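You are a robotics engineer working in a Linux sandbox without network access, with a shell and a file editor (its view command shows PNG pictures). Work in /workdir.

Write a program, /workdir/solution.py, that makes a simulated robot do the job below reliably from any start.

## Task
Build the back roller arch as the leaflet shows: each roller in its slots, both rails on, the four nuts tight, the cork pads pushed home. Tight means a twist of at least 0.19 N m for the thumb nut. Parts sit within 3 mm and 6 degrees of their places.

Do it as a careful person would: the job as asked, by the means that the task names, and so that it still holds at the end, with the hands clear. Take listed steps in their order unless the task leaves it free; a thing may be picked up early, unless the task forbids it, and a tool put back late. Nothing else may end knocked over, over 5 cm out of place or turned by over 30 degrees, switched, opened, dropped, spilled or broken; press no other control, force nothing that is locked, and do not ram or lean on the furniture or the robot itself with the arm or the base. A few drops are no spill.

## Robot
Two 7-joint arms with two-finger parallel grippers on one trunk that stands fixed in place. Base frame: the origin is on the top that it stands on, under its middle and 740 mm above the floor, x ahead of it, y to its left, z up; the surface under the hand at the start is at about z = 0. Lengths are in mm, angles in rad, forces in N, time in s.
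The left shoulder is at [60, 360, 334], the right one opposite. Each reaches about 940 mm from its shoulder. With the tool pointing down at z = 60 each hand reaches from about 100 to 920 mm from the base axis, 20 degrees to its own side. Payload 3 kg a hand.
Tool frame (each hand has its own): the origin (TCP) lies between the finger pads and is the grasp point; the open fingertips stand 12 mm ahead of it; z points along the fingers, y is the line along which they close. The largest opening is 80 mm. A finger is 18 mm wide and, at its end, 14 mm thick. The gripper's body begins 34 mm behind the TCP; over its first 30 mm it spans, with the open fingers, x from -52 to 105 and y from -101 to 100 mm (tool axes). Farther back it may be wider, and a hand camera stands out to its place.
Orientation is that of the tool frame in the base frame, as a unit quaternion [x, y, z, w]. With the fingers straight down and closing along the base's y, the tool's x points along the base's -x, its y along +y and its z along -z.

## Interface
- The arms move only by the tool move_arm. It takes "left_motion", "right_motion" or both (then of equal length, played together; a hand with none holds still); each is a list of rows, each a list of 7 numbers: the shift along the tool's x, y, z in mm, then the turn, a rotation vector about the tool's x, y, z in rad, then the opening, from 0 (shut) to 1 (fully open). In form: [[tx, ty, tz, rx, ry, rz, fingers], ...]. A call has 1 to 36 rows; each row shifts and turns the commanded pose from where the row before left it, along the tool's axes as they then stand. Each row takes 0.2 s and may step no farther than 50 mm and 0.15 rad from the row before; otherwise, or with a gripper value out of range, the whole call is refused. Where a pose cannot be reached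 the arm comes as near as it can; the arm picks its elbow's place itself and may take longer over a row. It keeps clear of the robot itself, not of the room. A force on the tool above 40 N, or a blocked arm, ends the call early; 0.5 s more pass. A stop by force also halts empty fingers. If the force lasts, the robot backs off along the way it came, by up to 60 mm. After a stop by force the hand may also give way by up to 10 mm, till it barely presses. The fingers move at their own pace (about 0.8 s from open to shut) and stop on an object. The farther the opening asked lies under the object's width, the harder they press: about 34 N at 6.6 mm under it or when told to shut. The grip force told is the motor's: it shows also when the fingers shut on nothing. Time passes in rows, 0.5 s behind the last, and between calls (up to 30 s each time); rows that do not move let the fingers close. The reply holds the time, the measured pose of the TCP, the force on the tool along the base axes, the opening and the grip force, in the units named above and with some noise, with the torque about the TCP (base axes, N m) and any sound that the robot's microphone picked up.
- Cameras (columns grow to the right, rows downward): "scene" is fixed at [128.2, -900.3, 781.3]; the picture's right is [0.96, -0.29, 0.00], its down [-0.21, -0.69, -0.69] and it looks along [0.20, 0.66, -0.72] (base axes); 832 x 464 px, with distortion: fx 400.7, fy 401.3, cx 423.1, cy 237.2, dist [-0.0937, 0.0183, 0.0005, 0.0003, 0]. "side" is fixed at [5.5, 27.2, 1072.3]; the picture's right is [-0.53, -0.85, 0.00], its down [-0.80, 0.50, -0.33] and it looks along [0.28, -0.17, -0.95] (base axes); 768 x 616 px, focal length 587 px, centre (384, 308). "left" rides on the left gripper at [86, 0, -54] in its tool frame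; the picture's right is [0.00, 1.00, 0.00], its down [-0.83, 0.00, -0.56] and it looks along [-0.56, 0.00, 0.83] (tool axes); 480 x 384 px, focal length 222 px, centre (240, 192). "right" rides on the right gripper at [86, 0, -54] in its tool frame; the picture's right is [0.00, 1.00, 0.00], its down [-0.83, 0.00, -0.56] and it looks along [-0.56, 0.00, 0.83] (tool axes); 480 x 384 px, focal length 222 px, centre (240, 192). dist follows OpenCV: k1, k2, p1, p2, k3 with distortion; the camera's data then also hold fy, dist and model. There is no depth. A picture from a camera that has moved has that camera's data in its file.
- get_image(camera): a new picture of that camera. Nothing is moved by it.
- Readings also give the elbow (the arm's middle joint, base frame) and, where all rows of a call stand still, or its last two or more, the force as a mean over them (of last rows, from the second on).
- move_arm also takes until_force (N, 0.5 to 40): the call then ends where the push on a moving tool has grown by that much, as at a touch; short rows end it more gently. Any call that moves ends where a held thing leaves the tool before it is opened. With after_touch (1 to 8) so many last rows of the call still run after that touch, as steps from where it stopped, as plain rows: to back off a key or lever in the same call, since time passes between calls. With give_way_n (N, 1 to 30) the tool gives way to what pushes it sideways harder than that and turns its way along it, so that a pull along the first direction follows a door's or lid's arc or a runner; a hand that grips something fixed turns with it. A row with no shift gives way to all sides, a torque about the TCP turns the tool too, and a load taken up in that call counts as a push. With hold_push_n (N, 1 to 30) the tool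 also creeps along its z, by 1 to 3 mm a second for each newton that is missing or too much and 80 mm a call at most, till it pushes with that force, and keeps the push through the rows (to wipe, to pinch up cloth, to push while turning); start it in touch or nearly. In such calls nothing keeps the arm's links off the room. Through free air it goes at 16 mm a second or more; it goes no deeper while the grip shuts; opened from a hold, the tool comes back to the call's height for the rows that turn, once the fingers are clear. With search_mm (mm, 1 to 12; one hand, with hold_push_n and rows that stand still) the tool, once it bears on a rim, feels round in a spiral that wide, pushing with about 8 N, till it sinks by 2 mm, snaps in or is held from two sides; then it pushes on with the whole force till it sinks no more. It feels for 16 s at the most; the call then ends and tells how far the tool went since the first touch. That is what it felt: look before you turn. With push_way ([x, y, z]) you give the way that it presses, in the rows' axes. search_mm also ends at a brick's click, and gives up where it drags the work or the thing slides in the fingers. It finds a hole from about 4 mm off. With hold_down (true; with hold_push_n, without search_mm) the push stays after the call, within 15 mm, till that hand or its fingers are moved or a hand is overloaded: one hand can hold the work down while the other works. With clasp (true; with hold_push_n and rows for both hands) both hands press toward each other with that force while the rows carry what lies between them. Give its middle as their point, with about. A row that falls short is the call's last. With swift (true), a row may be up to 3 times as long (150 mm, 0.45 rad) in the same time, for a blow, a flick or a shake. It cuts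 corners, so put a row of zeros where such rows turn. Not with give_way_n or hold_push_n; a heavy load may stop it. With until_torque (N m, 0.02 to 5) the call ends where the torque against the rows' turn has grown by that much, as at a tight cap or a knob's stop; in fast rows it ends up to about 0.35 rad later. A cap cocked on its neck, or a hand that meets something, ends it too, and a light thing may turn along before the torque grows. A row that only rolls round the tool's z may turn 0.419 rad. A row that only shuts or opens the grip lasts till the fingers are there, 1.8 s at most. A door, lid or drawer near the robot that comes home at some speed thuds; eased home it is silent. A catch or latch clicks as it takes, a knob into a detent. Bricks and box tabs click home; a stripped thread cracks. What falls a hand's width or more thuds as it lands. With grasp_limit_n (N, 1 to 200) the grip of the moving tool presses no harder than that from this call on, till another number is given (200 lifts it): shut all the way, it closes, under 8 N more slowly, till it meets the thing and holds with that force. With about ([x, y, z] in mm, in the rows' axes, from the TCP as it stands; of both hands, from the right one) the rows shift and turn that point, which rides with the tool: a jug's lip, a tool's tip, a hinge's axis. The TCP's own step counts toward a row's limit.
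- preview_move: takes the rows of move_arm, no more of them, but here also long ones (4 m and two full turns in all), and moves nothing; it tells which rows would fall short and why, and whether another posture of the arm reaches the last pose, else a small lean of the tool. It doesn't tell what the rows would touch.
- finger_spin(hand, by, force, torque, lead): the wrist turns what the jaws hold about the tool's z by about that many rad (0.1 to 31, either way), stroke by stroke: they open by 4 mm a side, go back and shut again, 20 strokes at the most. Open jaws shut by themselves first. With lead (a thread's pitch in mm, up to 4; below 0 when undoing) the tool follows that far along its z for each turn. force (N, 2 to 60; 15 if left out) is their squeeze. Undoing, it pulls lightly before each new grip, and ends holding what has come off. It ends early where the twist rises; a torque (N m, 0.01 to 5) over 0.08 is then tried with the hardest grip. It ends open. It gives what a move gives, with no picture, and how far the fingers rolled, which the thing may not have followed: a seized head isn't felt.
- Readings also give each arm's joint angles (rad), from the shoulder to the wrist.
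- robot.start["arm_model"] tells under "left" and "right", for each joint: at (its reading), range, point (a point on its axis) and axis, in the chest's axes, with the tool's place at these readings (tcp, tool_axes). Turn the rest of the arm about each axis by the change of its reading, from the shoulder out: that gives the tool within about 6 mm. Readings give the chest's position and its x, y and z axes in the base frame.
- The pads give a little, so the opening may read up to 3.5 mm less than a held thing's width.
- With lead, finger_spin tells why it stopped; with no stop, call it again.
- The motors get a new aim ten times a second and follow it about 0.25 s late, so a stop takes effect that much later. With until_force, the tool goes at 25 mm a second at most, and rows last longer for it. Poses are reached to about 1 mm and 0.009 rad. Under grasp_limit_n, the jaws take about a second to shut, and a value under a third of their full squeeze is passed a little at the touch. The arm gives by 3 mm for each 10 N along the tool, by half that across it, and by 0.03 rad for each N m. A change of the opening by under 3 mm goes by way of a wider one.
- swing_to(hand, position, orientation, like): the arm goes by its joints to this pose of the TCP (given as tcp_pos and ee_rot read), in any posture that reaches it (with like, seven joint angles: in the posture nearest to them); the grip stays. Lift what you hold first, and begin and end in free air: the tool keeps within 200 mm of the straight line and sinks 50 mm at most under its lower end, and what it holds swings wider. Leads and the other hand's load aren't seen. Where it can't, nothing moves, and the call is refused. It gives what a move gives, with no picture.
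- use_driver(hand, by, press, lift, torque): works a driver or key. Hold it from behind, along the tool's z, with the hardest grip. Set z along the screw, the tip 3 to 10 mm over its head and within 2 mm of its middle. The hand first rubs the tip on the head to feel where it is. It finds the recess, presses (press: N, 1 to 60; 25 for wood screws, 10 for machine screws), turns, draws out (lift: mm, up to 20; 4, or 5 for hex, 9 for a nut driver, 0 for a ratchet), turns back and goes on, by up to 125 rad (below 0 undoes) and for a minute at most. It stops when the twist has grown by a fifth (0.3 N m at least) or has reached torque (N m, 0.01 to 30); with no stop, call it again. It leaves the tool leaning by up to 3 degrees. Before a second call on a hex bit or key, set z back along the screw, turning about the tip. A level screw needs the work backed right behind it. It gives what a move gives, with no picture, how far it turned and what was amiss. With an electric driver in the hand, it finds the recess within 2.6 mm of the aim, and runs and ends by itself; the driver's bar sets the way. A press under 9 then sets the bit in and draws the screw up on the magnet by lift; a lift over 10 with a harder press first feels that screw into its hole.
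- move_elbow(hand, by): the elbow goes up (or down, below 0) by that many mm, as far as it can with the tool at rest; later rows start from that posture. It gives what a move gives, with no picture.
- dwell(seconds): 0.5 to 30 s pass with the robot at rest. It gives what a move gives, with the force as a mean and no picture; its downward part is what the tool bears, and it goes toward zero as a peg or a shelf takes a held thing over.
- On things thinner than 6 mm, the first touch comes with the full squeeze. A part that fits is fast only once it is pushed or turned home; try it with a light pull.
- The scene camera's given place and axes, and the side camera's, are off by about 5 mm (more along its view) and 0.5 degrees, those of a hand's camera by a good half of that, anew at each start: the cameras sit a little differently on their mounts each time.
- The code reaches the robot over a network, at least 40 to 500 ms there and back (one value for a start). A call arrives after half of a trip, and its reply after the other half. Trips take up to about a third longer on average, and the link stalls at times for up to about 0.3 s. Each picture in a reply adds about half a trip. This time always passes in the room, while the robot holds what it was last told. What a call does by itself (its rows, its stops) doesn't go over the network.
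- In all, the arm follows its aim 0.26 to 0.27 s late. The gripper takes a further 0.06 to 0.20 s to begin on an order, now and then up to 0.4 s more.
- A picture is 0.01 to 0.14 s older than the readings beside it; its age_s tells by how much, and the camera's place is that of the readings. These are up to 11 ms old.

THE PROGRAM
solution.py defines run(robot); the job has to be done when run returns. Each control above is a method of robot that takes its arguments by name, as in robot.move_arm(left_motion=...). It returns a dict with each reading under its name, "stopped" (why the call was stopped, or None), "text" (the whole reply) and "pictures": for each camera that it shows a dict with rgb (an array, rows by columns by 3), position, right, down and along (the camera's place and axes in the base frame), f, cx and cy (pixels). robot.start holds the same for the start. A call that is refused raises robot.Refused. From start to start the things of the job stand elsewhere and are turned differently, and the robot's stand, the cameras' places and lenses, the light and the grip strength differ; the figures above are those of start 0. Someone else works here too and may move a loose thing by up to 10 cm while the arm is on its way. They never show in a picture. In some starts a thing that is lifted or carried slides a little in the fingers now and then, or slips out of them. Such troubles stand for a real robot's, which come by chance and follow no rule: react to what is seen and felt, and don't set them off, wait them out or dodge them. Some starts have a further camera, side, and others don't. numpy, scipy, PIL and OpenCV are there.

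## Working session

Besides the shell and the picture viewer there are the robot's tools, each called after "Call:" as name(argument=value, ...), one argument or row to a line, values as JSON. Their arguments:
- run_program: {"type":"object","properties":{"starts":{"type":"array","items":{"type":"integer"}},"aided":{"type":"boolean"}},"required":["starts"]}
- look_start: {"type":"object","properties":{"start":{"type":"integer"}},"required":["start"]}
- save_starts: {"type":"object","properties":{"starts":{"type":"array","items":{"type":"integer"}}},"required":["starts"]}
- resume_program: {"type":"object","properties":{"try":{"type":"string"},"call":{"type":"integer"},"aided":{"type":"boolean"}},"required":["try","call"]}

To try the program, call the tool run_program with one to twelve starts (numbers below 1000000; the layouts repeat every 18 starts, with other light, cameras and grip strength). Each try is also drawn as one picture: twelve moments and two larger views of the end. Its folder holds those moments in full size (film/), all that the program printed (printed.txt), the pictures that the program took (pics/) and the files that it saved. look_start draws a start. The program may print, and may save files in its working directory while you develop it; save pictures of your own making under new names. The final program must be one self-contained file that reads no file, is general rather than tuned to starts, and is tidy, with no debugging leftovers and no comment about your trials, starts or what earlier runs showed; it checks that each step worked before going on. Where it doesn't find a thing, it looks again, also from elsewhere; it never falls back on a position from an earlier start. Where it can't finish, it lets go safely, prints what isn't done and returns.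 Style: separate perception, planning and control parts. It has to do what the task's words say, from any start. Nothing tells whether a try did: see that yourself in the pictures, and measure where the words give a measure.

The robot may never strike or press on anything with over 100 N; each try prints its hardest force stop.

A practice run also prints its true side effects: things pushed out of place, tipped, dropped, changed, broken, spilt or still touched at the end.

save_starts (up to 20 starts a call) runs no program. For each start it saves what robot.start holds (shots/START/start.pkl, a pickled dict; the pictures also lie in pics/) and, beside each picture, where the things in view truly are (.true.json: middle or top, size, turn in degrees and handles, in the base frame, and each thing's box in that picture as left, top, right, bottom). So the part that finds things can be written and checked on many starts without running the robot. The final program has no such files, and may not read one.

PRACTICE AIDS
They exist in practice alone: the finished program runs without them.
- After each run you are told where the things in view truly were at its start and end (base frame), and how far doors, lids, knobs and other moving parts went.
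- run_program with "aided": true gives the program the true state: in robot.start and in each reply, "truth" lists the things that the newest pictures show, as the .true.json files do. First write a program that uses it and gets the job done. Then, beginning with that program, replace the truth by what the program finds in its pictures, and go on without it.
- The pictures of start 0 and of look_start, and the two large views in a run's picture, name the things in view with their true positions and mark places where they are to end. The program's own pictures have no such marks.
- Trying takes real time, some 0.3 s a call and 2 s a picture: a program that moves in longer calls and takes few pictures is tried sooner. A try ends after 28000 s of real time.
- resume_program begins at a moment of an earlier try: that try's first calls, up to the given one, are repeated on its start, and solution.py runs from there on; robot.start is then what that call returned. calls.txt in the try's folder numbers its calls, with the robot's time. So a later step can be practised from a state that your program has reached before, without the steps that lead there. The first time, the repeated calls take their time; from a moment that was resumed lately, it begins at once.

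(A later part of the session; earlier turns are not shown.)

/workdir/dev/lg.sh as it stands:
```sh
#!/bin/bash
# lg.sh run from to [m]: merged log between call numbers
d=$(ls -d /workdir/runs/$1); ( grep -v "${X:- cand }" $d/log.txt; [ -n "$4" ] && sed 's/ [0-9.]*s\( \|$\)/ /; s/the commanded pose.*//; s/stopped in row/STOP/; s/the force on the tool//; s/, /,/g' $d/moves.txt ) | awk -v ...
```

```bash
cd /workdir && grep -h "meet the" runs/021_start54/moves.txt | head -1 | cut -c100-500; cat dev/t18.py; for r in 57 60 65; do echo == $r; X=" cand \|fit \|nudged" W=160 dev/lg.sh 021_start$r 0 2000 | grep -v "found" ; grep "STOP\|stopped" runs/021_start$r/moves.txt | grep -v "torque\|grown\|touch" | cut -c1-260; done
```

```text
p 0.0 0.9s left hand out of reach, approached as far as the arm can: row 9 (row 9: the arm would meet the robot's body; short by 5.0 mm and 0
from lib import *
ok=[]
for run in sorted(glob.glob('/workdir/runs/'+sys.argv[1])):
    T=trace(run.split('/')[-1]);arms=armsof(T);last=T[0][2];seen=set()
    for i,(n,k,r) in enumerate(T):
        if n=='swing_to':
            h=k['hand'];A=arms[h];q=np.array(k['like']);q0=np.array(last[h+'_joint angles']);o=OTHER[h]
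            P=ArmPlanner(A,q0,Obstacles([]),arms[o],np.array(last[o+'_joint angles']))
            room=np.minimum(q-A.low,A.high-q);L=np.linspace(q0,q,15);tl=A.tool(L)
            dev=max(difference(between(tl[0],tl[-1],s),t)[1] for s,t in zip(np.linspace(0,1,15),tl))
            row=(room.min(),room.argmin(),P.arm_gaps(L).min(),min(P.obstacles.hand_gap(t,30,60) for t in tl),dev,np.abs(q-q0).max())
            if isinstance(r,str):
                if tuple(q.round(2)) not in seen: pr(run[-7:],i,h[0],tl[0][:3,3].round(),tl[-1][:3,3].round(),q,*row)
                seen.add(tuple(q.round(2)))
            else: ok.append(row+(np.abs(np.array(r[h+'_joint angles'])-q).max()*(not r['stopped']),))
        if isinstance(r,dict) and 'left_tcp_pos' in r: last=r
ok=np.array(ok);print(A.low,A.high);print(np.percentile(ok,[0,1,5,50,95,99,100],axis=0))
== 57
#50 PLAN ridged<285.8 236.8 17.9|-94.0> right <285.8 236.8 17.9|-94.0> -> [0. 0.] <325.5 -182.7 69.5|-179.3> 0.80
#71 lowered [2.44] False
#76 seat error [0.75 0.14]
#76 PLAN ridged<270.3 -572.2 24.1|0.3> right <270.3 -572.2 24.1|0.3 -0.0 8.0> -> [80. 0.] <324.6 -102.9 55.8|-179.2 0.0 8.0> 1.83
#95 lowered [1.45] False
#100 seat error [0.90 0.12]
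#182 lost short rack<181.7 115.5 0.0|90.3>
#182 PLAN ridged<269.9 -460.0 23.6|0.1> right <270.8 -461.7 29.4|2.3 7.7 16.1> -> [-80. 0.] <327.3 -262.6 61.7|0.8 8.0 -0.0> 11.22
#200 lowered [1.26] False
#205 seat error [0.53 0.02]
#205 PLAN ball<181.3 59.9 22.9|0.0> left <181.3 59.9 22.9|0.0> -> [40. 0.] <324.7 -142.4 66.1|-179.2 -0.0 8.0> 2.83
#225 lowered [1.37] False
#230 seat error [0.98 0.35]
#230 PLAN ball<269.8 -404.0 24.1|0.3> left <270.6 -404.0 30.0|-179.7 -8.0 -0.0> -> [-40. 0.] <326.6 -223.3 72.0|-178.1 -7.9 -8.1> 12.79
#248 lowered [0.53] False
#253 seat error [0.68 0.31]
#253 PLAN smooth<355.2 133.7 17.6|-79.2> left <355.2 133.7 17.6|-79.2> -> [120. 0.] <323.7 -62.4 38.6|-179.3 -0.0 16.0> 3.68
#271 lowered [0.75] False
#276 seat error [1.43 0.71]
#276 PLAN smooth<334.2 -633.2 17.5|1.0> right <334.2 -633.2 23.5|1.0> -> [-120. 0.] <326.6 -305.0 44.2|0.7 0.0 24.0> 9.18
#296 lowered [0.75] False
#301 seat error [0.51 0.32]
#301 PLAN rail<197.6 -176.7 0.0|-86.4> left <198.3 -198.7 53.9|-86.4 -0.0 6.0> -> [ 0. 66.] <258.9 -205.3 95.9|-89.3 -0.0 6.0> 6.45
#348 SETBACK the frame is not where it was
#348 PLAN rail<259.7 -182.6 143.4|-88.9 0.4 0.6> left None -> [ 0. 66.] <259.3 -205.6 94.6|-89.5 -0.4 5.3> 4.41
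#368 lowered [10.83 11.88] False
#375 seat error [1.48 0.22]
#375 PLAN shove rail<470.5 -205.1 -0.0|87.1> right <481.1 -56.8 31.2|-2.9 15.0 -0.0> [ -4.01 -79.9 -0. ] 14.62
#388 lost rail<466.9 -285.1 -0.0|87.2>
#396 PLAN rail<466.7 -286.4 -0.0|86.9> right <465.6 -308.4 54.0|86.9> -> [ 0. -66.] <391.5 -203.9 96.0|90.7> 6.29
#424 lowered [12.37 10.69] False
#431 seat error [2.55 0.51]
#442 seat error [0.73 0.20]
#442 PLAN nut<589.2 -458.8 0.0|3.2> right <589.2 -458.8 13.5|108.2> -> [-166. -66.] <393.5 -348.0 59.5|90.7> 1.46
#447 lost nut<589.2 -458.8 0.0|3.2>
#447 SETBACK something has been moved
#453 PLAN nut<551.3 -541.5 0.0|-7.6> right <551.3 -541.5 13.5|-7.6> -> [-166. -66.] <393.5 -348.0 59.5|90.7> 1.41
#470 lowered [8.92] False
#518 screwed 40.00 [-1.60 3.20] True True 26.3
#522 seat error [1.23 0.67]
#522 PLAN nut<423.5 -452.6 0.0|10.0> right <423.5 -452.6 13.5|115.0> -> [166. -66.] <389.8 -16.9 59.5|90.2> 1.51
#541 lowered [8.26] False
#609 screwed 39.00 [-1.00 1.60] True True 26.3
#613 seat error [0.34 0.70]
#613 PLAN nut<416.1 -505.7 0.0|0.6> right <416.1 -505.7 13.5|0.6> -> [166. 66.] <257.5 -17.7 59.5|90.2> 1.61
#632 lowered [9.36] False
#680 screwed 40.00 [-2.00 2.00] True True 26.1
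#684 seat error [0.96 0.82]
#684 PLAN nut<597.9 -406.9 0.0|0.1> right <598.3 -408.2 15.8|105.1 -20.0 -0.0> -> aside <360.4 208.7 18.8|105.0 -20.0 0.0> 12.31
#707 PLAN nut<360.0 210.0 0.0|0.0> left <360.0 210.0 13.5|0.0> -> [-166. 66.] <258.8 -350.3 59.5|105.2> 4.80
#752 SETBACK a nut would not go onto its seat
#752 PLAN nut<259.3 -350.1 96.6|105.5 -0.2 -0.6> left None -> [-166. 66.] <258.5 -349.8 59.5|74.9 0.2 0.5> 9.13
#783 SETBACK a nut would not go onto its seat
#783 PLAN nut<258.5 -350.4 94.3|75.5 0.3 0.0> left None -> aside <119.3 -210.3 16.4|-150.4 -1.0 0.4> 17.01
#783 no route right <269.8 -794.2 301.0|-64.6 6.1 -10.0>
#793 SETBACK a nut could not be set down
#793 PLAN nut<120.8 -209.3 53.2|-149.9 -0.6 -0.1> left None -> [-166. 66.] <257.7 -349.2 59.4|119.7 -0.4 0.5> 11.47
#793 no route right <287.6 -785.1 301.0|-61.5 6.1 10.0>
#807 lowered [9.26] False
#883 screwed 64.00 [-3.20 0.80] True True 25.8
#887 seat error [1.76 1.98]
#887 PLAN pad<464.5 167.3 -0.0|-77.4> left <464.5 167.3 14.3|-77.4> -> [167. 0.] <323.1 -16.2 44.3|-179.6> 2.43
#906 lowered [2.73] False
#917 pressed -0.39 [0.4 0.1 0.3]
#920 seat error [0.68 0.91]
#920 PLAN pad<452.3 48.6 0.0|4.3> left <452.3 48.6 18.3|4.3> -> [-167. 0.] <324.6 -350.0 48.3|-179.8> 3.20
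#963 SETBACK the frame is not where it was
#963 PLAN pad<324.8 -349.4 128.5|-179.7 0.6 -0.1> left None -> [-167. 0.] <324.6 -350.0 50.1|-179.8 -0.5 0.2> 1.72
#992 lowered [8.55] True
#997 lowered [2.8] False
#1005 pressed -0.31 [-1.2 0. 2.4]
#1008 seat error [0.39 0.67]
#1011 real 1215.96 cpu 95.19
800 #506 move_ r 10 <392.3 -347.9 53.7|-12.0 0.4 0.3> F [4.0, -2.7, -0.1] M [0.0, 0.03, 0.22] gap 24.8 4.1s stopped in row 10 (right hand): the force on the tool passed its limit at 40 N (the readings are from after the stop); the command
910 #575 move_ r 8 <388.5 -16.7 55.1|147.4 0.3 0.3> F [-0.9, 0.5, -0.7] M [-0.01, 0.02, -0.02] gap 34.2 2.1s stopped in row 8 (right hand): the force on the tool passed its limit at 40 N (the readings are from after the stop); the commande
1047 #658 move_ r 11 <258.1 -17.4 56.2|-162.1 -0.1 0.2> F [-0.4, -0.7, 1.5] M [-0.06, -0.01, 0.05] gap 34.2 2.8s stopped in row 11 (right hand): the force on the tool passed its limit at 40 N (the readings are from after the stop); the command
1123 #704 move_ r 6 <360.7 209.6 16.7|104.6 -19.8 0.2> F [0.0, -0.5, -0.8] M [0.02, 0.03, 0.01] gap 24.7 1.0s stopped in row 6 (right hand): the force on the tool changed by as much as was asked; the commanded pose now lies on the row's lin
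1359 #857 move_ l 10 <260.1 -348.8 57.3|-107.9 0.0 0.0> F [0.0, 0.4, -0.5] M [0.03, -0.03, 0.0] gap 33.9 3.5s left hand out of reach, approached as far as the arm can: row 9 (row 9: the arm would meet the robot's body; short by 0.0 mm and 0 stopped in row 10 (
1366 #861 move_ l 10 <261.6 -348.3 57.7|-110.4 0.3 -0.1> F [0.7, 1.0, 0.1] M [0.01, 0.0, -0.03] gap 34.1 2.2s left hand out of reach, approached as far as the arm can: row 9 (row 9: the arm would meet the robot's body; short by 0.0 mm and 0 stopped in row 9 (l
1373 #865 move_ l 10 <260.9 -348.9 57.5|-107.1 -0.0 -0.2> F [-1.1, -0.3, -0.7] M [0.0, -0.03, 0.02] gap 33.7 2.6s left hand out of reach, approached as far as the arm can: row 9 (row 9: the arm would meet the robot's body; short by 0.0 mm and 0 stopped in row 
1465 #917 move_ r 14 <322.9 -15.8 66.2|90.6 0.2 0.0> F [0.4, 0.1, 0.3] M [0.02, 0.0, 0.01] gap 0.1 2.7s stopped in row 13 (right hand): the force on the tool changed by as much as was asked; the commanded pose now lies on the row's li
1584 #992 move_ l 7 <325.3 -350.3 54.4|-179.7 -0.5 -0.0> F [0.0, 1.6, 1.0] M [0.05, -0.03, 0.04] gap 33.4 2.3s stopped in row 7 (left hand): the force on the tool changed by as much as was asked; the commanded pose now lies on the row's line
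1604 #1005 move_ l 14 <324.9 -350.9 66.3|-89.9 0.0 0.0> F [-1.2, 0.0, 2.4] M [0.04, 0.0, -0.01] gap 0.0 4.7s stopped in row 14 (left hand): the force on the tool changed by as much as was asked; the commanded pose now lies on the row's lin
== 60
#50 PLAN ridged<386.6 -781.1 18.3|60.8> right <386.6 -781.1 18.3|60.8> -> [-80. 0.] <325.0 -207.1 55.8|0.7> 1.15
#70 lowered [2.21] False
#75 seat error [0.39 0.48]
#75 PLAN ridged<305.4 130.3 18.3|48.0> left <305.4 130.3 18.3|-132.0> -> [0. 0.] <325.9 -287.0 69.5|0.7> 1.34
#98 lowered [1.88] False
#103 seat error [0.41 0.44]
#103 PLAN ridged<289.0 -571.8 24.0|-0.6> right <289.0 -571.8 24.0|-0.6> -> [80. 0.] <327.3 -367.3 55.8|0.7 0.0 24.0> 4.87
#123 lowered [0.42] False
#128 seat error [1.12 0.28]
#128 PLAN ball<54.6 -128.9 15.7|-88.5> left <56.2 -128.8 21.5|91.5 -0.0 16.0> -> [-40. 0.] <325.1 -246.9 72.1|-179.2> 5.72
#150 lowered [1.75] False
#155 seat error [0.86 0.40]
#155 PLAN ball<289.1 -515.9 24.0|-0.7> right <289.1 -515.9 24.0|-0.7 8.0 -0.0> -> [40. 0.] <326.2 -326.8 66.1|1.9 7.9 8.1> 7.54
#175 lowered [1.17] False
#180 seat error [0.65 0.21]
#180 PLAN smooth<290.4 40.4 24.4|-1.9> left <290.4 40.4 24.4|-1.9> -> [-120. 0.] <324.2 -166.9 38.7|-179.3 -0.0 16.0> 4.30
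#200 lowered [0.5] False
#205 seat error [2.24 0.30]
#217 seat error [1.51 0.35]
#217 PLAN smooth<288.3 -627.5 22.8|-1.6> right <288.3 -627.5 22.8|-1.6> -> [120. 0.] <327.5 -407.0 38.7|0.7 -0.0 16.0> 6.03
#235 lowered [1.07] False
#240 seat error [0.72 1.07]
#240 PLAN rail<195.7 -275.4 -0.0|-81.7> left <185.8 -216.2 47.2|-81.7 0.0 11.0> -> [ 0. -66.] <257.7 -227.9 89.2|-89.2 0.0 11.0> 10.49
#256 no route right <255.6 -468.2 270.8|90.0 -21.0 0.0>
#256 no route right <266.2 -465.4 270.8|120.0 -21.0 0.0>
#256 no route right <255.6 -493.5 261.9|90.0 -36.0 0.0>
#256 no route right <255.6 -482.4 284.9|90.0 -21.0 0.0>
#256 no route right <257.9 -451.0 290.1|120.0 -6.0 -0.0>
#256 no route right <273.3 -477.7 284.9|120.0 -21.0 0.0>
#256 no route right <275.5 -412.7 350.6|-120.0 -6.0 0.0>
#256 no route right <221.3 -466.9 350.6|30.0 -6.0 0.0>
#256 no route right <235.8 -481.5 350.6|60.0 -6.0 0.0>
#256 no route right <255.6 -372.2 411.1|-90.0 -6.0 0.0>
#256 no route right <218.2 -382.2 411.1|-60.0 -6.0 0.0>
#256 no route right <218.2 -512.0 411.1|60.0 -6.0 0.0>
#260 lowered [18.1 21.02] True
#261 no route right <280.9 -455.7 151.4|150.0 -21.0 0.0>
#261 no route right <302.7 -468.3 142.5|150.0 -36.0 0.0>
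#261 no route right <285.8 -485.3 142.5|120.0 -36.0 0.0>
#261 no route right <280.2 -475.7 165.5|120.0 -21.0 0.0>
#261 no route right <293.1 -462.8 165.5|150.0 -21.0 0.0>
#261 no route right <294.4 -500.3 152.4|120.0 -36.0 0.0>
#261 no route right <262.6 -530.1 214.8|90.0 -21.0 0.0>
#261 no route right <305.1 -518.7 214.8|120.0 -21.0 0.0>
#261 no route right <336.2 -487.6 214.8|150.0 -21.0 0.0>
#261 no route right <262.6 -520.0 291.7|90.0 -6.0 0.0>
#261 no route right <225.1 -510.0 291.7|60.0 -6.0 0.0>
#261 no route right <300.0 -510.0 291.7|120.0 -6.0 -0.0>
#265 lowered [18.13 19.26] True
#266 no route right <279.8 -455.4 149.7|150.0 -21.0 0.0>
#266 no route right <301.7 -468.0 140.8|150.0 -36.0 0.0>
#266 no route right <284.7 -485.0 140.8|120.0 -36.0 0.0>
#266 no route right <279.1 -475.4 163.8|120.0 -21.0 0.0>
#266 no route right <292.1 -462.5 163.8|150.0 -21.0 0.0>
#266 no route right <316.7 -476.7 150.7|150.0 -36.0 0.0>
#266 no route right <261.5 -529.8 213.1|90.0 -21.0 0.0>
#266 no route right <304.0 -518.4 213.1|120.0 -21.0 0.0>
#266 no route right <335.1 -487.3 213.1|150.0 -21.0 0.0>
#266 no route right <261.5 -519.7 290.0|90.0 -6.0 0.0>
#266 no route right <298.9 -509.7 290.0|120.0 -6.0 -0.0>
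#266 no route right <224.0 -509.7 290.0|60.0 -6.0 0.0>
#270 lowered [16.92 19.2 ] True
#271 no route right <279.0 -456.2 149.6|150.0 -21.0 0.0>
#271 no route right <300.9 -468.9 140.7|150.0 -36.0 0.0>
#271 no route right <283.9 -485.8 140.7|120.0 -36.0 0.0>
#271 no route right <278.4 -476.2 163.7|120.0 -21.0 0.0>
#271 no route right <291.3 -463.3 163.7|150.0 -21.0 0.0>
#271 no route right <315.9 -477.5 150.6|150.0 -36.0 0.0>
#271 no route right <303.2 -519.2 213.0|120.0 -21.0 0.0>
#271 no route right <260.7 -530.6 213.0|90.0 -21.0 0.0>
#271 no route right <334.3 -488.1 213.0|150.0 -21.0 0.0>
#271 no route right <260.7 -520.5 289.9|90.0 -6.0 0.0>
#271 no route right <298.2 -510.5 289.9|120.0 -6.0 -0.0>
#271 no route right <223.3 -510.5 289.9|60.0 -6.0 0.0>
#275 lowered [18.72 19.47] True
#276 no route right <279.0 -454.3 149.9|150.0 -21.0 0.0>
#276 no route right <300.9 -466.9 141.0|150.0 -36.0 0.0>
#276 no route right <283.9 -483.9 141.0|120.0 -36.0 0.0>
#276 no route right <278.4 -474.3 164.0|120.0 -21.0 0.0>
#276 no route right <291.3 -461.4 164.0|150.0 -21.0 0.0>
#276 no route right <315.9 -475.6 150.9|150.0 -36.0 0.0>
#276 no route right <260.7 -528.7 213.3|90.0 -21.0 0.0>
#276 no route right <303.2 -517.3 213.3|120.0 -21.0 0.0>
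#276 no route right <334.3 -486.2 213.3|150.0 -21.0 0.0>
#276 no route right <260.7 -518.6 290.2|90.0 -6.0 0.0>
#276 no route right <298.2 -508.6 290.2|120.0 -6.0 -0.0>
#276 no route right <223.3 -508.6 290.2|60.0 -6.0 0.0>
#280 lowered [19.63 18.8 ] True
#281 no route right <280.3 -455.3 149.3|150.0 -21.0 0.0>
#281 no route right <302.2 -467.9 140.4|150.0 -36.0 0.0>
#281 no route right <285.2 -484.9 140.4|120.0 -36.0 0.0>
#281 no route right <279.7 -475.3 163.3|120.0 -21.0 0.0>
#281 no route right <292.6 -462.4 163.3|150.0 -21.0 0.0>
#281 no route right <317.2 -476.6 150.3|150.0 -36.0 0.0>
#281 no route right <262.0 -529.7 212.7|90.0 -21.0 0.0>
#281 no route right <304.5 -518.3 212.7|120.0 -21.0 0.0>
#281 no route right <335.6 -487.2 212.7|150.0 -21.0 0.0>
#281 no route right <262.0 -519.6 289.6|90.0 -6.0 0.0>
#281 no route right <299.5 -509.6 289.6|120.0 -6.0 -0.0>
#281 no route right <224.6 -509.6 289.6|60.0 -6.0 0.0>
#285 lowered [20.52 19.75] True
#286 no route right <278.6 -455.4 150.2|150.0 -21.0 0.0>
#286 no route right <300.5 -468.1 141.3|150.0 -36.0 0.0>
#286 no route right <283.5 -485.0 141.3|120.0 -36.0 0.0>
#286 no route right <278.0 -475.4 164.3|120.0 -21.0 0.0>
#286 no route right <290.9 -462.5 164.3|150.0 -21.0 0.0>
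#286 no route right <315.5 -476.7 151.3|150.0 -36.0 0.0>
#286 no route right <260.3 -529.8 213.6|90.0 -21.0 0.0>
#286 no route right <302.8 -518.5 213.6|120.0 -21.0 0.0>
#286 no route right <333.9 -487.4 213.6|150.0 -21.0 0.0>
#286 no route right <260.3 -519.8 290.5|90.0 -6.0 0.0>
#286 no route right <297.8 -509.7 290.5|120.0 -6.0 -0.0>
#286 no route right <222.9 -509.7 290.5|60.0 -6.0 0.0>
#290 lowered [17.39 19.66] True
#291 no route right <278.4 -458.1 150.0|150.0 -21.0 0.0>
#291 no route right <300.3 -470.7 141.1|150.0 -36.0 0.0>
#291 no route right <260.1 -493.9 141.1|90.0 -36.0 0.0>
#291 no route right <277.8 -478.1 164.1|120.0 -21.0 0.0>
#291 no route right <290.7 -465.2 164.1|150.0 -21.0 0.0>
#291 no route right <260.1 -511.3 151.1|90.0 -36.0 0.0>
#291 no route right <260.1 -532.5 213.4|90.0 -21.0 0.0>
#291 no route right <302.6 -521.1 213.4|120.0 -21.0 0.0>
#291 no route right <333.7 -490.0 213.4|150.0 -21.0 0.0>
#291 no route right <260.1 -522.4 290.3|90.0 -6.0 0.0>
< truncated lines 228-288 >
...d [14.97] True
#618 lowered [14.87] True
#623 lowered [14.83] True
#626 lowered [15.03] True
#629 lowered [14.43] True
#632 lowered [14.53] True
#634 SETBACK a nut would not go onto its seat
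#634 PLAN nut<391.9 -452.7 51.5|-75.0 -0.0 0.2> right None -> aside <512.5 28.9 14.2|-44.5 -1.2 0.6> 7.02
#644 PLAN nut<510.0 30.0 0.0|0.0> left <510.0 30.0 13.5|-45.0> -> [-166. -66.] <257.3 -122.1 59.5|-89.2> 1.67
#666 lowered [12.21] True
#671 lowered [12.57] True
#674 lowered [13.07] True
#677 lowered [8.07] False
#729 screwed 40.00 [-1.80 3.00] True True 42.2
#733 seat error [1.34 1.78]
#733 PLAN nut<438.6 -633.0 -0.0|-1.1> right <438.6 -633.0 13.5|-1.1> -> [166. 66.] <393.4 -452.3 59.5|90.6> 4.61
#751 lowered [8.52] False
#835 screwed 38.00 [-1.00 1.00] True True 42.1
#839 seat error [1.29 1.34]
#839 PLAN nut<111.5 -487.8 -0.0|0.0> right <114.0 -488.4 16.4|-15.0 40.0 0.0> -> aside <301.8 -811.8 19.4|-45.0 40.0 0.0> 30.70
#860 PLAN nut<300.0 -810.0 0.0|0.0> right <300.0 -810.0 13.5|0.0> -> [166. -66.] <261.9 -453.9 59.5|-89.3> 16.27
#880 lowered [11.43] True
#885 lowered [8.69] False
#941 screwed 48.00 [-0.00 4.00] True True 42.2
#945 seat error [0.25 1.58]
#945 PLAN pad<589.3 91.1 0.0|3.1> right <589.3 91.1 14.3|3.1> -> [-167. 0.] <323.4 -120.7 44.3|0.7> 2.77
#966 lowered [4.27] False
#974 pressed -0.49 [-0.5 0.6 2. ]
#977 seat error [1.80 0.38]
#977 PLAN pad<120.0 150.0 0.0|120.0> right <120.2 149.6 15.3|120.0 -7.0 0.0> -> [167. 0.] <326.9 -454.2 45.3|-179.5 -7.0 -0.0> 5.87
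#998 lowered [4.37] False
#1007 pressed -0.27 [-0.1 0. 1. ]
#1010 seat error [2.94 1.46]
#1019 seat error [0.83 0.23]
#1021 real 2383.41 cpu 949.90
432 #260 move_ l 8 <259.4 -229.3 92.4|-88.1 4.0 11.1> F [0.0, -1.0, 1.2] M [-0.03, 0.05, 0.03] gap 17.3 1.6s stopped in row 8 (left hand): the force on the tool changed by as much as was asked; the commanded pose now lies on the row's line
467 #265 move_ l 8 <259.3 -229.3 92.4|-88.2 4.7 11.3> F [0.9, -1.3, 0.0] M [-0.18, -0.04, 0.22] gap 17.3 1.4s stopped in row 6 (left hand): the force on the tool changed by as much as was asked; the commanded pose now lies on the row's line
502 #270 move_ l 8 <258.7 -230.0 91.9|-88.0 5.6 11.7> F [0.1, -0.8, -0.3] M [-0.2, 0.0, 0.04] gap 17.3 1.4s stopped in row 7 (left hand): the force on the tool changed by as much as was asked; the commanded pose now lies on the row's line
537 #275 move_ l 8 <258.6 -228.2 92.6|-87.8 6.0 11.9> F [0.9, 0.2, 1.1] M [-0.22, -0.05, 0.11] gap 17.3 1.6s stopped in row 8 (left hand): the force on the tool changed by as much as was asked; the commanded pose now lies on the row's line
572 #280 move_ l 8 <260.4 -229.3 92.1|-88.0 4.9 12.0> F [-0.2, -0.2, 0.5] M [0.08, 0.0, -0.02] gap 17.3 1.3s stopped in row 7 (left hand): the force on the tool changed by as much as was asked; the commanded pose now lies on the row's line
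607 #285 move_ l 8 <257.8 -229.4 92.0|-88.0 3.5 12.1> F [1.1, 0.5, 0.9] M [-0.07, 0.0, 0.08] gap 17.3 2.1s stopped in row 7 (left hand): the force on the tool changed by as much as was asked; the commanded pose now lies on the row's line
642 #290 move_ l 8 <259.1 -231.8 91.5|-88.3 3.8 11.8> F [0.2, 0.4, 0.4] M [-0.03, 0.02, 0.02] gap 17.3 2.2s stopped in row 8 (left hand): the force on the tool changed by as much as was asked; the commanded pose now lies on the row's line
677 #295 move_ l 8 <259.1 -227.1 92.4|-88.3 3.3 12.5> F [-1.5, -1.3, 1.3] M [-0.02, -0.01, -0.01] gap 17.3 2.1s stopped in row 8 (left hand): the force on the tool changed by as much as was asked; the commanded pose now lies on the row's line
748 #307 move_ l 8 <257.9 -228.7 96.0|-89.3 -2.4 12.2> F [-0.6, 0.9, 1.3] M [-0.04, 0.03, -0.03] gap 17.3 1.8s stopped in row 5 (left hand): the force on the tool changed by as much as was asked; the commanded pose now lies on the row's line
769 #317 move_ l 6 <149.0 -120.9 46.2|89.8 -4.5 12.1> F [-0.1, 0.6, 2.0] M [-0.16, 0.03, -0.01] gap 17.3 1.4s stopped in row 5 (left hand): the force on the tool changed by as much as was asked; the commanded pose now lies on the row's line
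874 #385 move_ r 6 <119.6 150.4 14.0|119.9 -0.4 -0.0> F [-0.2, 0.2, 0.7] M [-0.01, -0.01, -0.03] gap 33.1 1.5s stopped in row 6 (right hand): the force on the tool changed by as much as was asked; the commanded pose now lies on the row's lin
1030 #505 move_ r 5 <389.7 -119.4 62.7|76.4 -1.6 -0.2> F [-1.2, 0.1, 0.2] M [0.04, -0.01, 0.01] gap 24.8 1.8s stopped in row 5 (right hand): the force on the tool changed by as much as was asked; the commanded pose now lies on the row's lin
1034 #510 move_ r 5 <389.8 -118.9 63.8|76.3 -2.6 -0.4> F [-0.7, 0.0, 0.0] M [-0.02, 0.0, 0.02] gap 24.8 1.4s stopped in row 4 (right hand): the force on the tool changed by as much as was asked; the commanded pose now lies on the row's lin
1038 #513 move_ r 5 <389.6 -119.9 62.6|76.4 -2.6 -0.4> F [0.5, -0.7, 0.3] M [-0.02, 0.01, 0.0] gap 24.8 1.1s stopped in row 5 (right hand): the force on the tool changed by as much as was asked; the commanded pose now lies on the row's lin
1041 #516 move_ r 5 <389.7 -119.0 62.9|76.4 -2.6 -0.4> F [-0.1, 0.4, -0.1] M [0.01, 0.01, 0.0] gap 24.8 1.2s stopped in row 5 (right hand): the force on the tool changed by as much as was asked; the commanded pose now lies on the row's lin
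1045 #519 move_ r 5 <390.9 -118.6 63.7|76.4 -2.6 -0.4> F [-0.1, -0.3, 0.3] M [0.04, -0.01, 0.01] gap 24.8 1.2s stopped in row 5 (right hand): the force on the tool changed by as much as was asked; the commanded pose now lies on the row's lin
1048 #522 move_ r 5 <389.1 -119.3 62.5|76.3 -2.6 -0.4> F [-0.4, -1.2, -0.3] M [-0.03, 0.0, 0.03] gap 24.8 1.5s stopped in row 5 (right hand): the force on the tool changed by as much as was asked; the commanded pose now lies on the row's lin
1172 #601 move_ r 5 <395.8 -454.3 63.2|-74.2 -0.4 0.4> F [-0.1, 0.9, 0.9] M [0.01, 0.0, 0.01] gap 24.3 1.6s stopped in row 3 (right hand): the force on the tool changed by as much as was asked; the commanded pose now lies on the row's lin
1176 #606 move_ r 5 <395.3 -455.2 63.3|-74.0 -1.1 0.5> F [0.2, 0.3, 0.4] M [0.01, -0.01, 0.0] gap 24.3 1.3s stopped in row 4 (right hand): the force on the tool changed by as much as was asked; the commanded pose now lies on the row's lin
1179 #609 move_ r 5 <395.9 -455.7 63.1|-74.0 -0.8 0.7> F [0.5, 0.7, -0.2] M [0.03, -0.01, -0.03] gap 24.3 1.7s stopped in row 4 (right hand): the force on the tool changed by as much as was asked; the commanded pose now lies on the row's lin
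1182 #612 move_ r 5 <395.3 -454.6 62.8|-74.0 -0.8 0.7> F [1.4, 0.5, 0.7] M [-0.03, -0.03, 0.0] gap 24.3 1.2s stopped in row 3 (right hand): the force on the tool changed by as much as was asked; the commanded pose now lies on the row's lin
1186 #615 move_ r 5 <396.9 -455.3 63.1|-74.0 -0.8 0.7> F [0.3, 0.8, 1.1] M [0.01, -0.02, -0.01] gap 24.3 1.3s stopped in row 5 (right hand): the force on the tool changed by as much as was asked; the commanded pose now lies on the row's lin
1189 #618 move_ r 5 <394.0 -455.2 63.0|-74.0 -0.7 0.8> F [-0.9, 0.8, 0.4] M [-0.04, -0.01, -0.02] gap 24.3 1.5s stopped in row 4 (right hand): the force on the tool changed by as much as was asked; the commanded pose now lies on the row's lin
1193 #623 move_ r 5 <395.7 -457.6 63.0|-74.5 -1.3 0.8> F [-0.6, -0.7, -0.6] M [0.02, 0.03, 0.01] gap 24.3 1.0s stopped in row 3 (right hand): the force on the tool changed by as much as was asked; the commanded pose now lies on the row's lin
1196 #626 move_ r 5 <396.4 -452.6 63.2|-74.5 -1.3 0.8> F [-0.7, 0.8, 0.3] M [0.04, -0.01, 0.02] gap 24.3 1.8s stopped in row 4 (right hand): the force on the tool changed by as much as was asked; the commanded pose now lies on the row's lin
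1199 #629 move_ r 5 <397.7 -455.1 62.6|-74.5 -1.3 0.8> F [-0.2, -0.4, -0.1] M [0.02, 0.03, 0.0] gap 24.3 1.2s stopped in row 3 (right hand): the force on the tool changed by as much as was asked; the commanded pose now lies on the row's lin
1202 #632 move_ r 5 <393.4 -454.9 62.7|-74.5 -1.3 0.8> F [0.7, -0.3, 0.5] M [0.0, 0.04, -0.02] gap 24.3 1.4s stopped in row 4 (right hand): the force on the tool changed by as much as was asked; the commanded pose now lies on the row's lin
1216 #641 move_ r 6 <510.9 29.2 13.4|-44.6 -4.6 0.8> F [0.7, 0.1, 0.0] M [0.02, 0.0, 0.0] gap 24.3 1.1s stopped in row 5 (right hand): the force on the tool changed by as much as was asked; the commanded pose now lies on the row's lin
1256 #666 move_ l 5 <256.9 -124.1 61.3|-89.0 -0.8 0.3> F [0.2, 0.2, 0.0] M [-0.02, 0.0, 0.02] gap 24.6 1.7s stopped in row 5 (left hand): the force on the tool changed by as much as was asked; the commanded pose now lies on the row's line
1260 #671 move_ l 5 <257.1 -123.7 61.7|-89.2 -2.2 0.2> F [-0.1, 0.9, 0.3] M [-0.02, 0.0, 0.02] gap 24.6 1.4s stopped in row 5 (left hand): the force on the tool changed by as much as was asked; the commanded pose now lies on the row's line
1264 #674 move_ l 5 <256.8 -124.5 62.2|-89.2 -2.2 0.2> F [-0.1, 0.3, -0.3] M [0.05, -0.01, 0.0] gap 24.6 1.4s stopped in row 5 (left hand): the force on the tool changed by as much as was asked; the commanded pose now lies on the row's line
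1308 #699 move_ l 11 <256.8 -122.0 55.1|-29.9 -0.1 -0.3> F [-0.5, 0.0, 1.3] M [-0.01, 0.0, 0.02] gap 33.6 2.0s stopped in row 11 (left hand): the force on the tool passed its limit at 40 N (the readings are from after the stop); the commande
1337 #715 move_ l 11 <257.5 -122.5 55.6|148.3 -0.1 0.1> F [0.3, 0.5, 1.4] M [-0.03, 0.02, 0.0] gap 33.4 0.9s stopped in row 3 (left hand): the force on the tool passed its limit at 40 N (the readings are from after the stop); the commanded
1581 #857 move_ r 6 <303.1 -812.9 17.0|-45.1 44.7 0.0> F [0.5, 0.4, 0.4] M [0.02, 0.0, 0.02] gap 24.9 1.6s stopped in row 6 (right hand): the force on the tool changed by as much as was asked; the commanded pose now lies on the row's lin
1616 #880 move_ r 5 <262.7 -452.3 61.4|-89.4 -1.0 0.3> F [-1.0, -0.7, 0.9] M [-0.01, 0.0, 0.04] gap 25.1 1.8s stopped in row 5 (right hand): the force on the tool changed by as much as was asked; the commanded pose now lies on the row's lin
1634 #893 move_ r 10 <261.1 -452.7 56.7|100.4 -0.2 -0.1> F [-0.3, 1.4, 0.4] M [-0.01, 0.01, 0.03] gap 25.1 5.7s stopped in row 9 (right hand): the arm was blocked (arm near the robot's body); the commanded pose is now the measured one
1640 #897 move_ r 10 <261.1 -453.4 56.7|174.4 -0.0 0.0> F [-0.8, -0.4, 0.7] M [-0.05, 0.02, 0.04] gap 24.9 3.9s stopped in row 6 (right hand): the arm was blocked (arm near the robot's body); the commanded pose is now the measured one
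1669 #913 move_ r 10 <261.4 -454.9 56.0|156.5 0.0 0.0> F [0.3, -0.2, -0.1] M [0.0, 0.0, 0.02] gap 24.6 3.8s stopped in row 7 (right hand): the arm was blocked (arm near the robot's body); the commanded pose is now the measured one
1691 #925 move_ r 10 <261.5 -454.7 55.5|120.9 -0.1 -0.1> F [-1.1, -0.3, 3.1] M [-0.1, 0.19, 0.03] gap 24.6 6.0s stopped in row 8 (right hand): the arm was blocked (arm near the robot's body); the commanded pose is now the measured one
1698 #929 move_ r 10 <261.1 -455.0 56.8|86.1 0.1 0.1> F [-0.7, -1.2, 8.6] M [-0.04, -0.25, -0.08] gap 24.5 6.7s stopped in row 10 (right hand): the arm was blocked (arm near the robot's body); the commanded pose is now the measured one
1764 #974 move_ r 14 <323.9 -119.6 66.1|90.6 0.2 0.0> F [-0.5, 0.6, 2.0] M [-0.01, 0.01, 0.0] gap 0.3 3.1s stopped in row 13 (right hand): the force on the tool changed by as much as was asked; the commanded pose now lies on the row's li
1814 #1007 move_ r 14 <329.8 -454.8 67.9|0.5 11.9 0.2> F [-0.1, 0.0, 1.0] M [-0.01, 0.01, 0.02] gap 0.0 4.6s stopped in row 13 (right hand): the force on the tool changed by as much as was asked; the commanded pose now lies on the row's li
== 65
#53 PLAN ridged<301.7 -884.9 18.7|12.9> right <301.7 -884.9 18.7|12.9> -> [-80. 0.] <356.5 -277.1 55.8|0.0> 1.11
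#73 lowered [2.46] False
#78 seat error [0.80 0.66]
#78 PLAN ridged<225.7 -669.4 23.6|1.8> right <225.7 -669.4 23.6|1.8> -> [80. 0.] <356.3 -437.3 55.8|0.0> 1.93
#97 lowered [2.08] False
#102 seat error [0.37 0.77]
#102 PLAN ridged<326.1 -15.9 23.5|0.3> left <326.1 -15.9 23.5|-179.7> -> [0. 0.] <356.3 -357.0 69.5|0.1> 2.09
#115 lost ridged<325.6 -16.4 55.0|0.2>
#115 SETBACK a ridged slipped out of the fingers
#125 PLAN ridged<325.8 -16.6 22.1|0.4> left <325.8 -16.6 22.1|-179.6> -> [0. 0.] <356.3 -357.0 69.5|0.1> 2.25
#147 lowered [1.98] False
#152 seat error [0.36 0.31]
#152 PLAN ball<326.4 -128.0 23.9|0.1> right <326.4 -128.0 23.9|0.1> -> [-40. 0.] <356.8 -316.9 66.1|-179.9 -0.0 8.0> 3.60
#173 lowered [1.87] False
#178 seat error [0.89 0.23]
#178 PLAN ball<223.5 -613.8 23.9|1.6> right <223.5 -613.8 23.9|1.6> -> [40. 0.] <356.3 -397.0 66.1|0.1 0.0 8.0> 4.03
#197 lowered [2.18] False
#202 seat error [0.71 0.23]
#202 PLAN smooth<460.4 -735.7 18.4|-88.3> right <460.4 -735.7 18.4|-88.3> -> [120. 0.] <356.6 -476.8 38.7|0.1 0.0 16.0> 3.79
#207 lost smooth<460.4 -735.7 18.4|-88.3>
#207 SETBACK something has been moved
#213 PLAN smooth<460.5 -735.9 15.8|-88.3> right <460.5 -735.9 15.8|-88.3> -> [120. 0.] <356.6 -476.8 38.7|0.1 0.0 16.0> 3.79
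#231 lowered [0.86] False
#236 seat error [1.19 0.48]
#236 PLAN smooth<325.8 -71.5 23.7|0.1> right <325.8 -71.5 23.7|-179.9> -> [-120. 0.] <356.1 -237.0 38.7|-179.9 -0.0 16.0> 4.39
#254 lowered [0.1] False
#259 seat error [0.36 0.51]
#259 PLAN shove rail<457.9 -430.2 0.0|-90.3> right <461.8 -300.4 41.2|-0.3 15.0 -0.0> [ -1.01 -180. -0. ] 16.70
#270 lost rail<457.2 -607.6 0.0|-90.2>
#276 PLAN rail<454.0 -605.3 0.0|-90.8> right <453.7 -627.3 54.0|89.2> -> [ 0. 66.] <422.3 -334.9 95.9|-90.0> 5.77
#316 lowered [11.39 10.9 ] False
#323 seat error [1.61 0.31]
#323 PLAN shove rail<188.2 -342.3 0.0|-85.0> right <202.5 -541.1 19.8|99.0 -14.5 -15.5> [-6.96 79.7 0. ] 20.83
#336 lost rail<182.5 -262.7 0.0|-85.2>
#345 PLAN rail<200.8 -268.8 0.0|-89.7> left <200.7 -246.8 54.0|-89.7> -> [ 0. -66.] <290.5 -335.3 96.0|-89.9> 6.21
#352 lost rail<200.7 -269.4 0.0|-89.6>
#352 SETBACK a rail could not be gripped
#359 PLAN rail<200.9 -268.8 -0.0|-89.6> left <200.8 -246.8 54.0|90.4> -> [ 0. -66.] <290.5 -335.3 96.0|90.1> 9.56
#366 lost rail<200.8 -268.4 0.0|-89.6>
#366 SETBACK a rail could not be gripped
#372 PLAN rail<200.6 -268.9 0.0|-89.7> left <199.1 -208.9 47.2|-89.7 -0.0 11.0> -> [ 0. -66.] <289.1 -297.3 89.2|-89.9 -0.0 11.0> 10.71
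#380 no route right <287.6 -785.1 301.0|-61.5 6.1 10.0>
#406 lowered [ 9.99 21.92] False
#422 lowered [ 42.11 -57.83] False
#446 lowered [-9.58 54.5 ] False
#463 lowered [ 30.18 -55.98] False
#481 lowered [11.08 11.15] False
#488 seat error [inf inf]
#500 seat error [inf inf]
#500 lost rail<290.4 -357.2 30.0|-89.9>
#500 SETBACK a rail does not sit right
#537 lost nut<162.5 -562.8 -0.0|1.6>
#682 real 636.36 cpu 135.35
179 #113 move_ l 11 <326.5 -16.3 54.2|-179.5 -0.1 -0.0> F [0.8, -0.6, -0.4] M [-0.01, 0.01, -0.02] gap 0.0 1.7s stopped in row 9 (left hand): the held thing left the tool; the commanded pose is now the measured one
```

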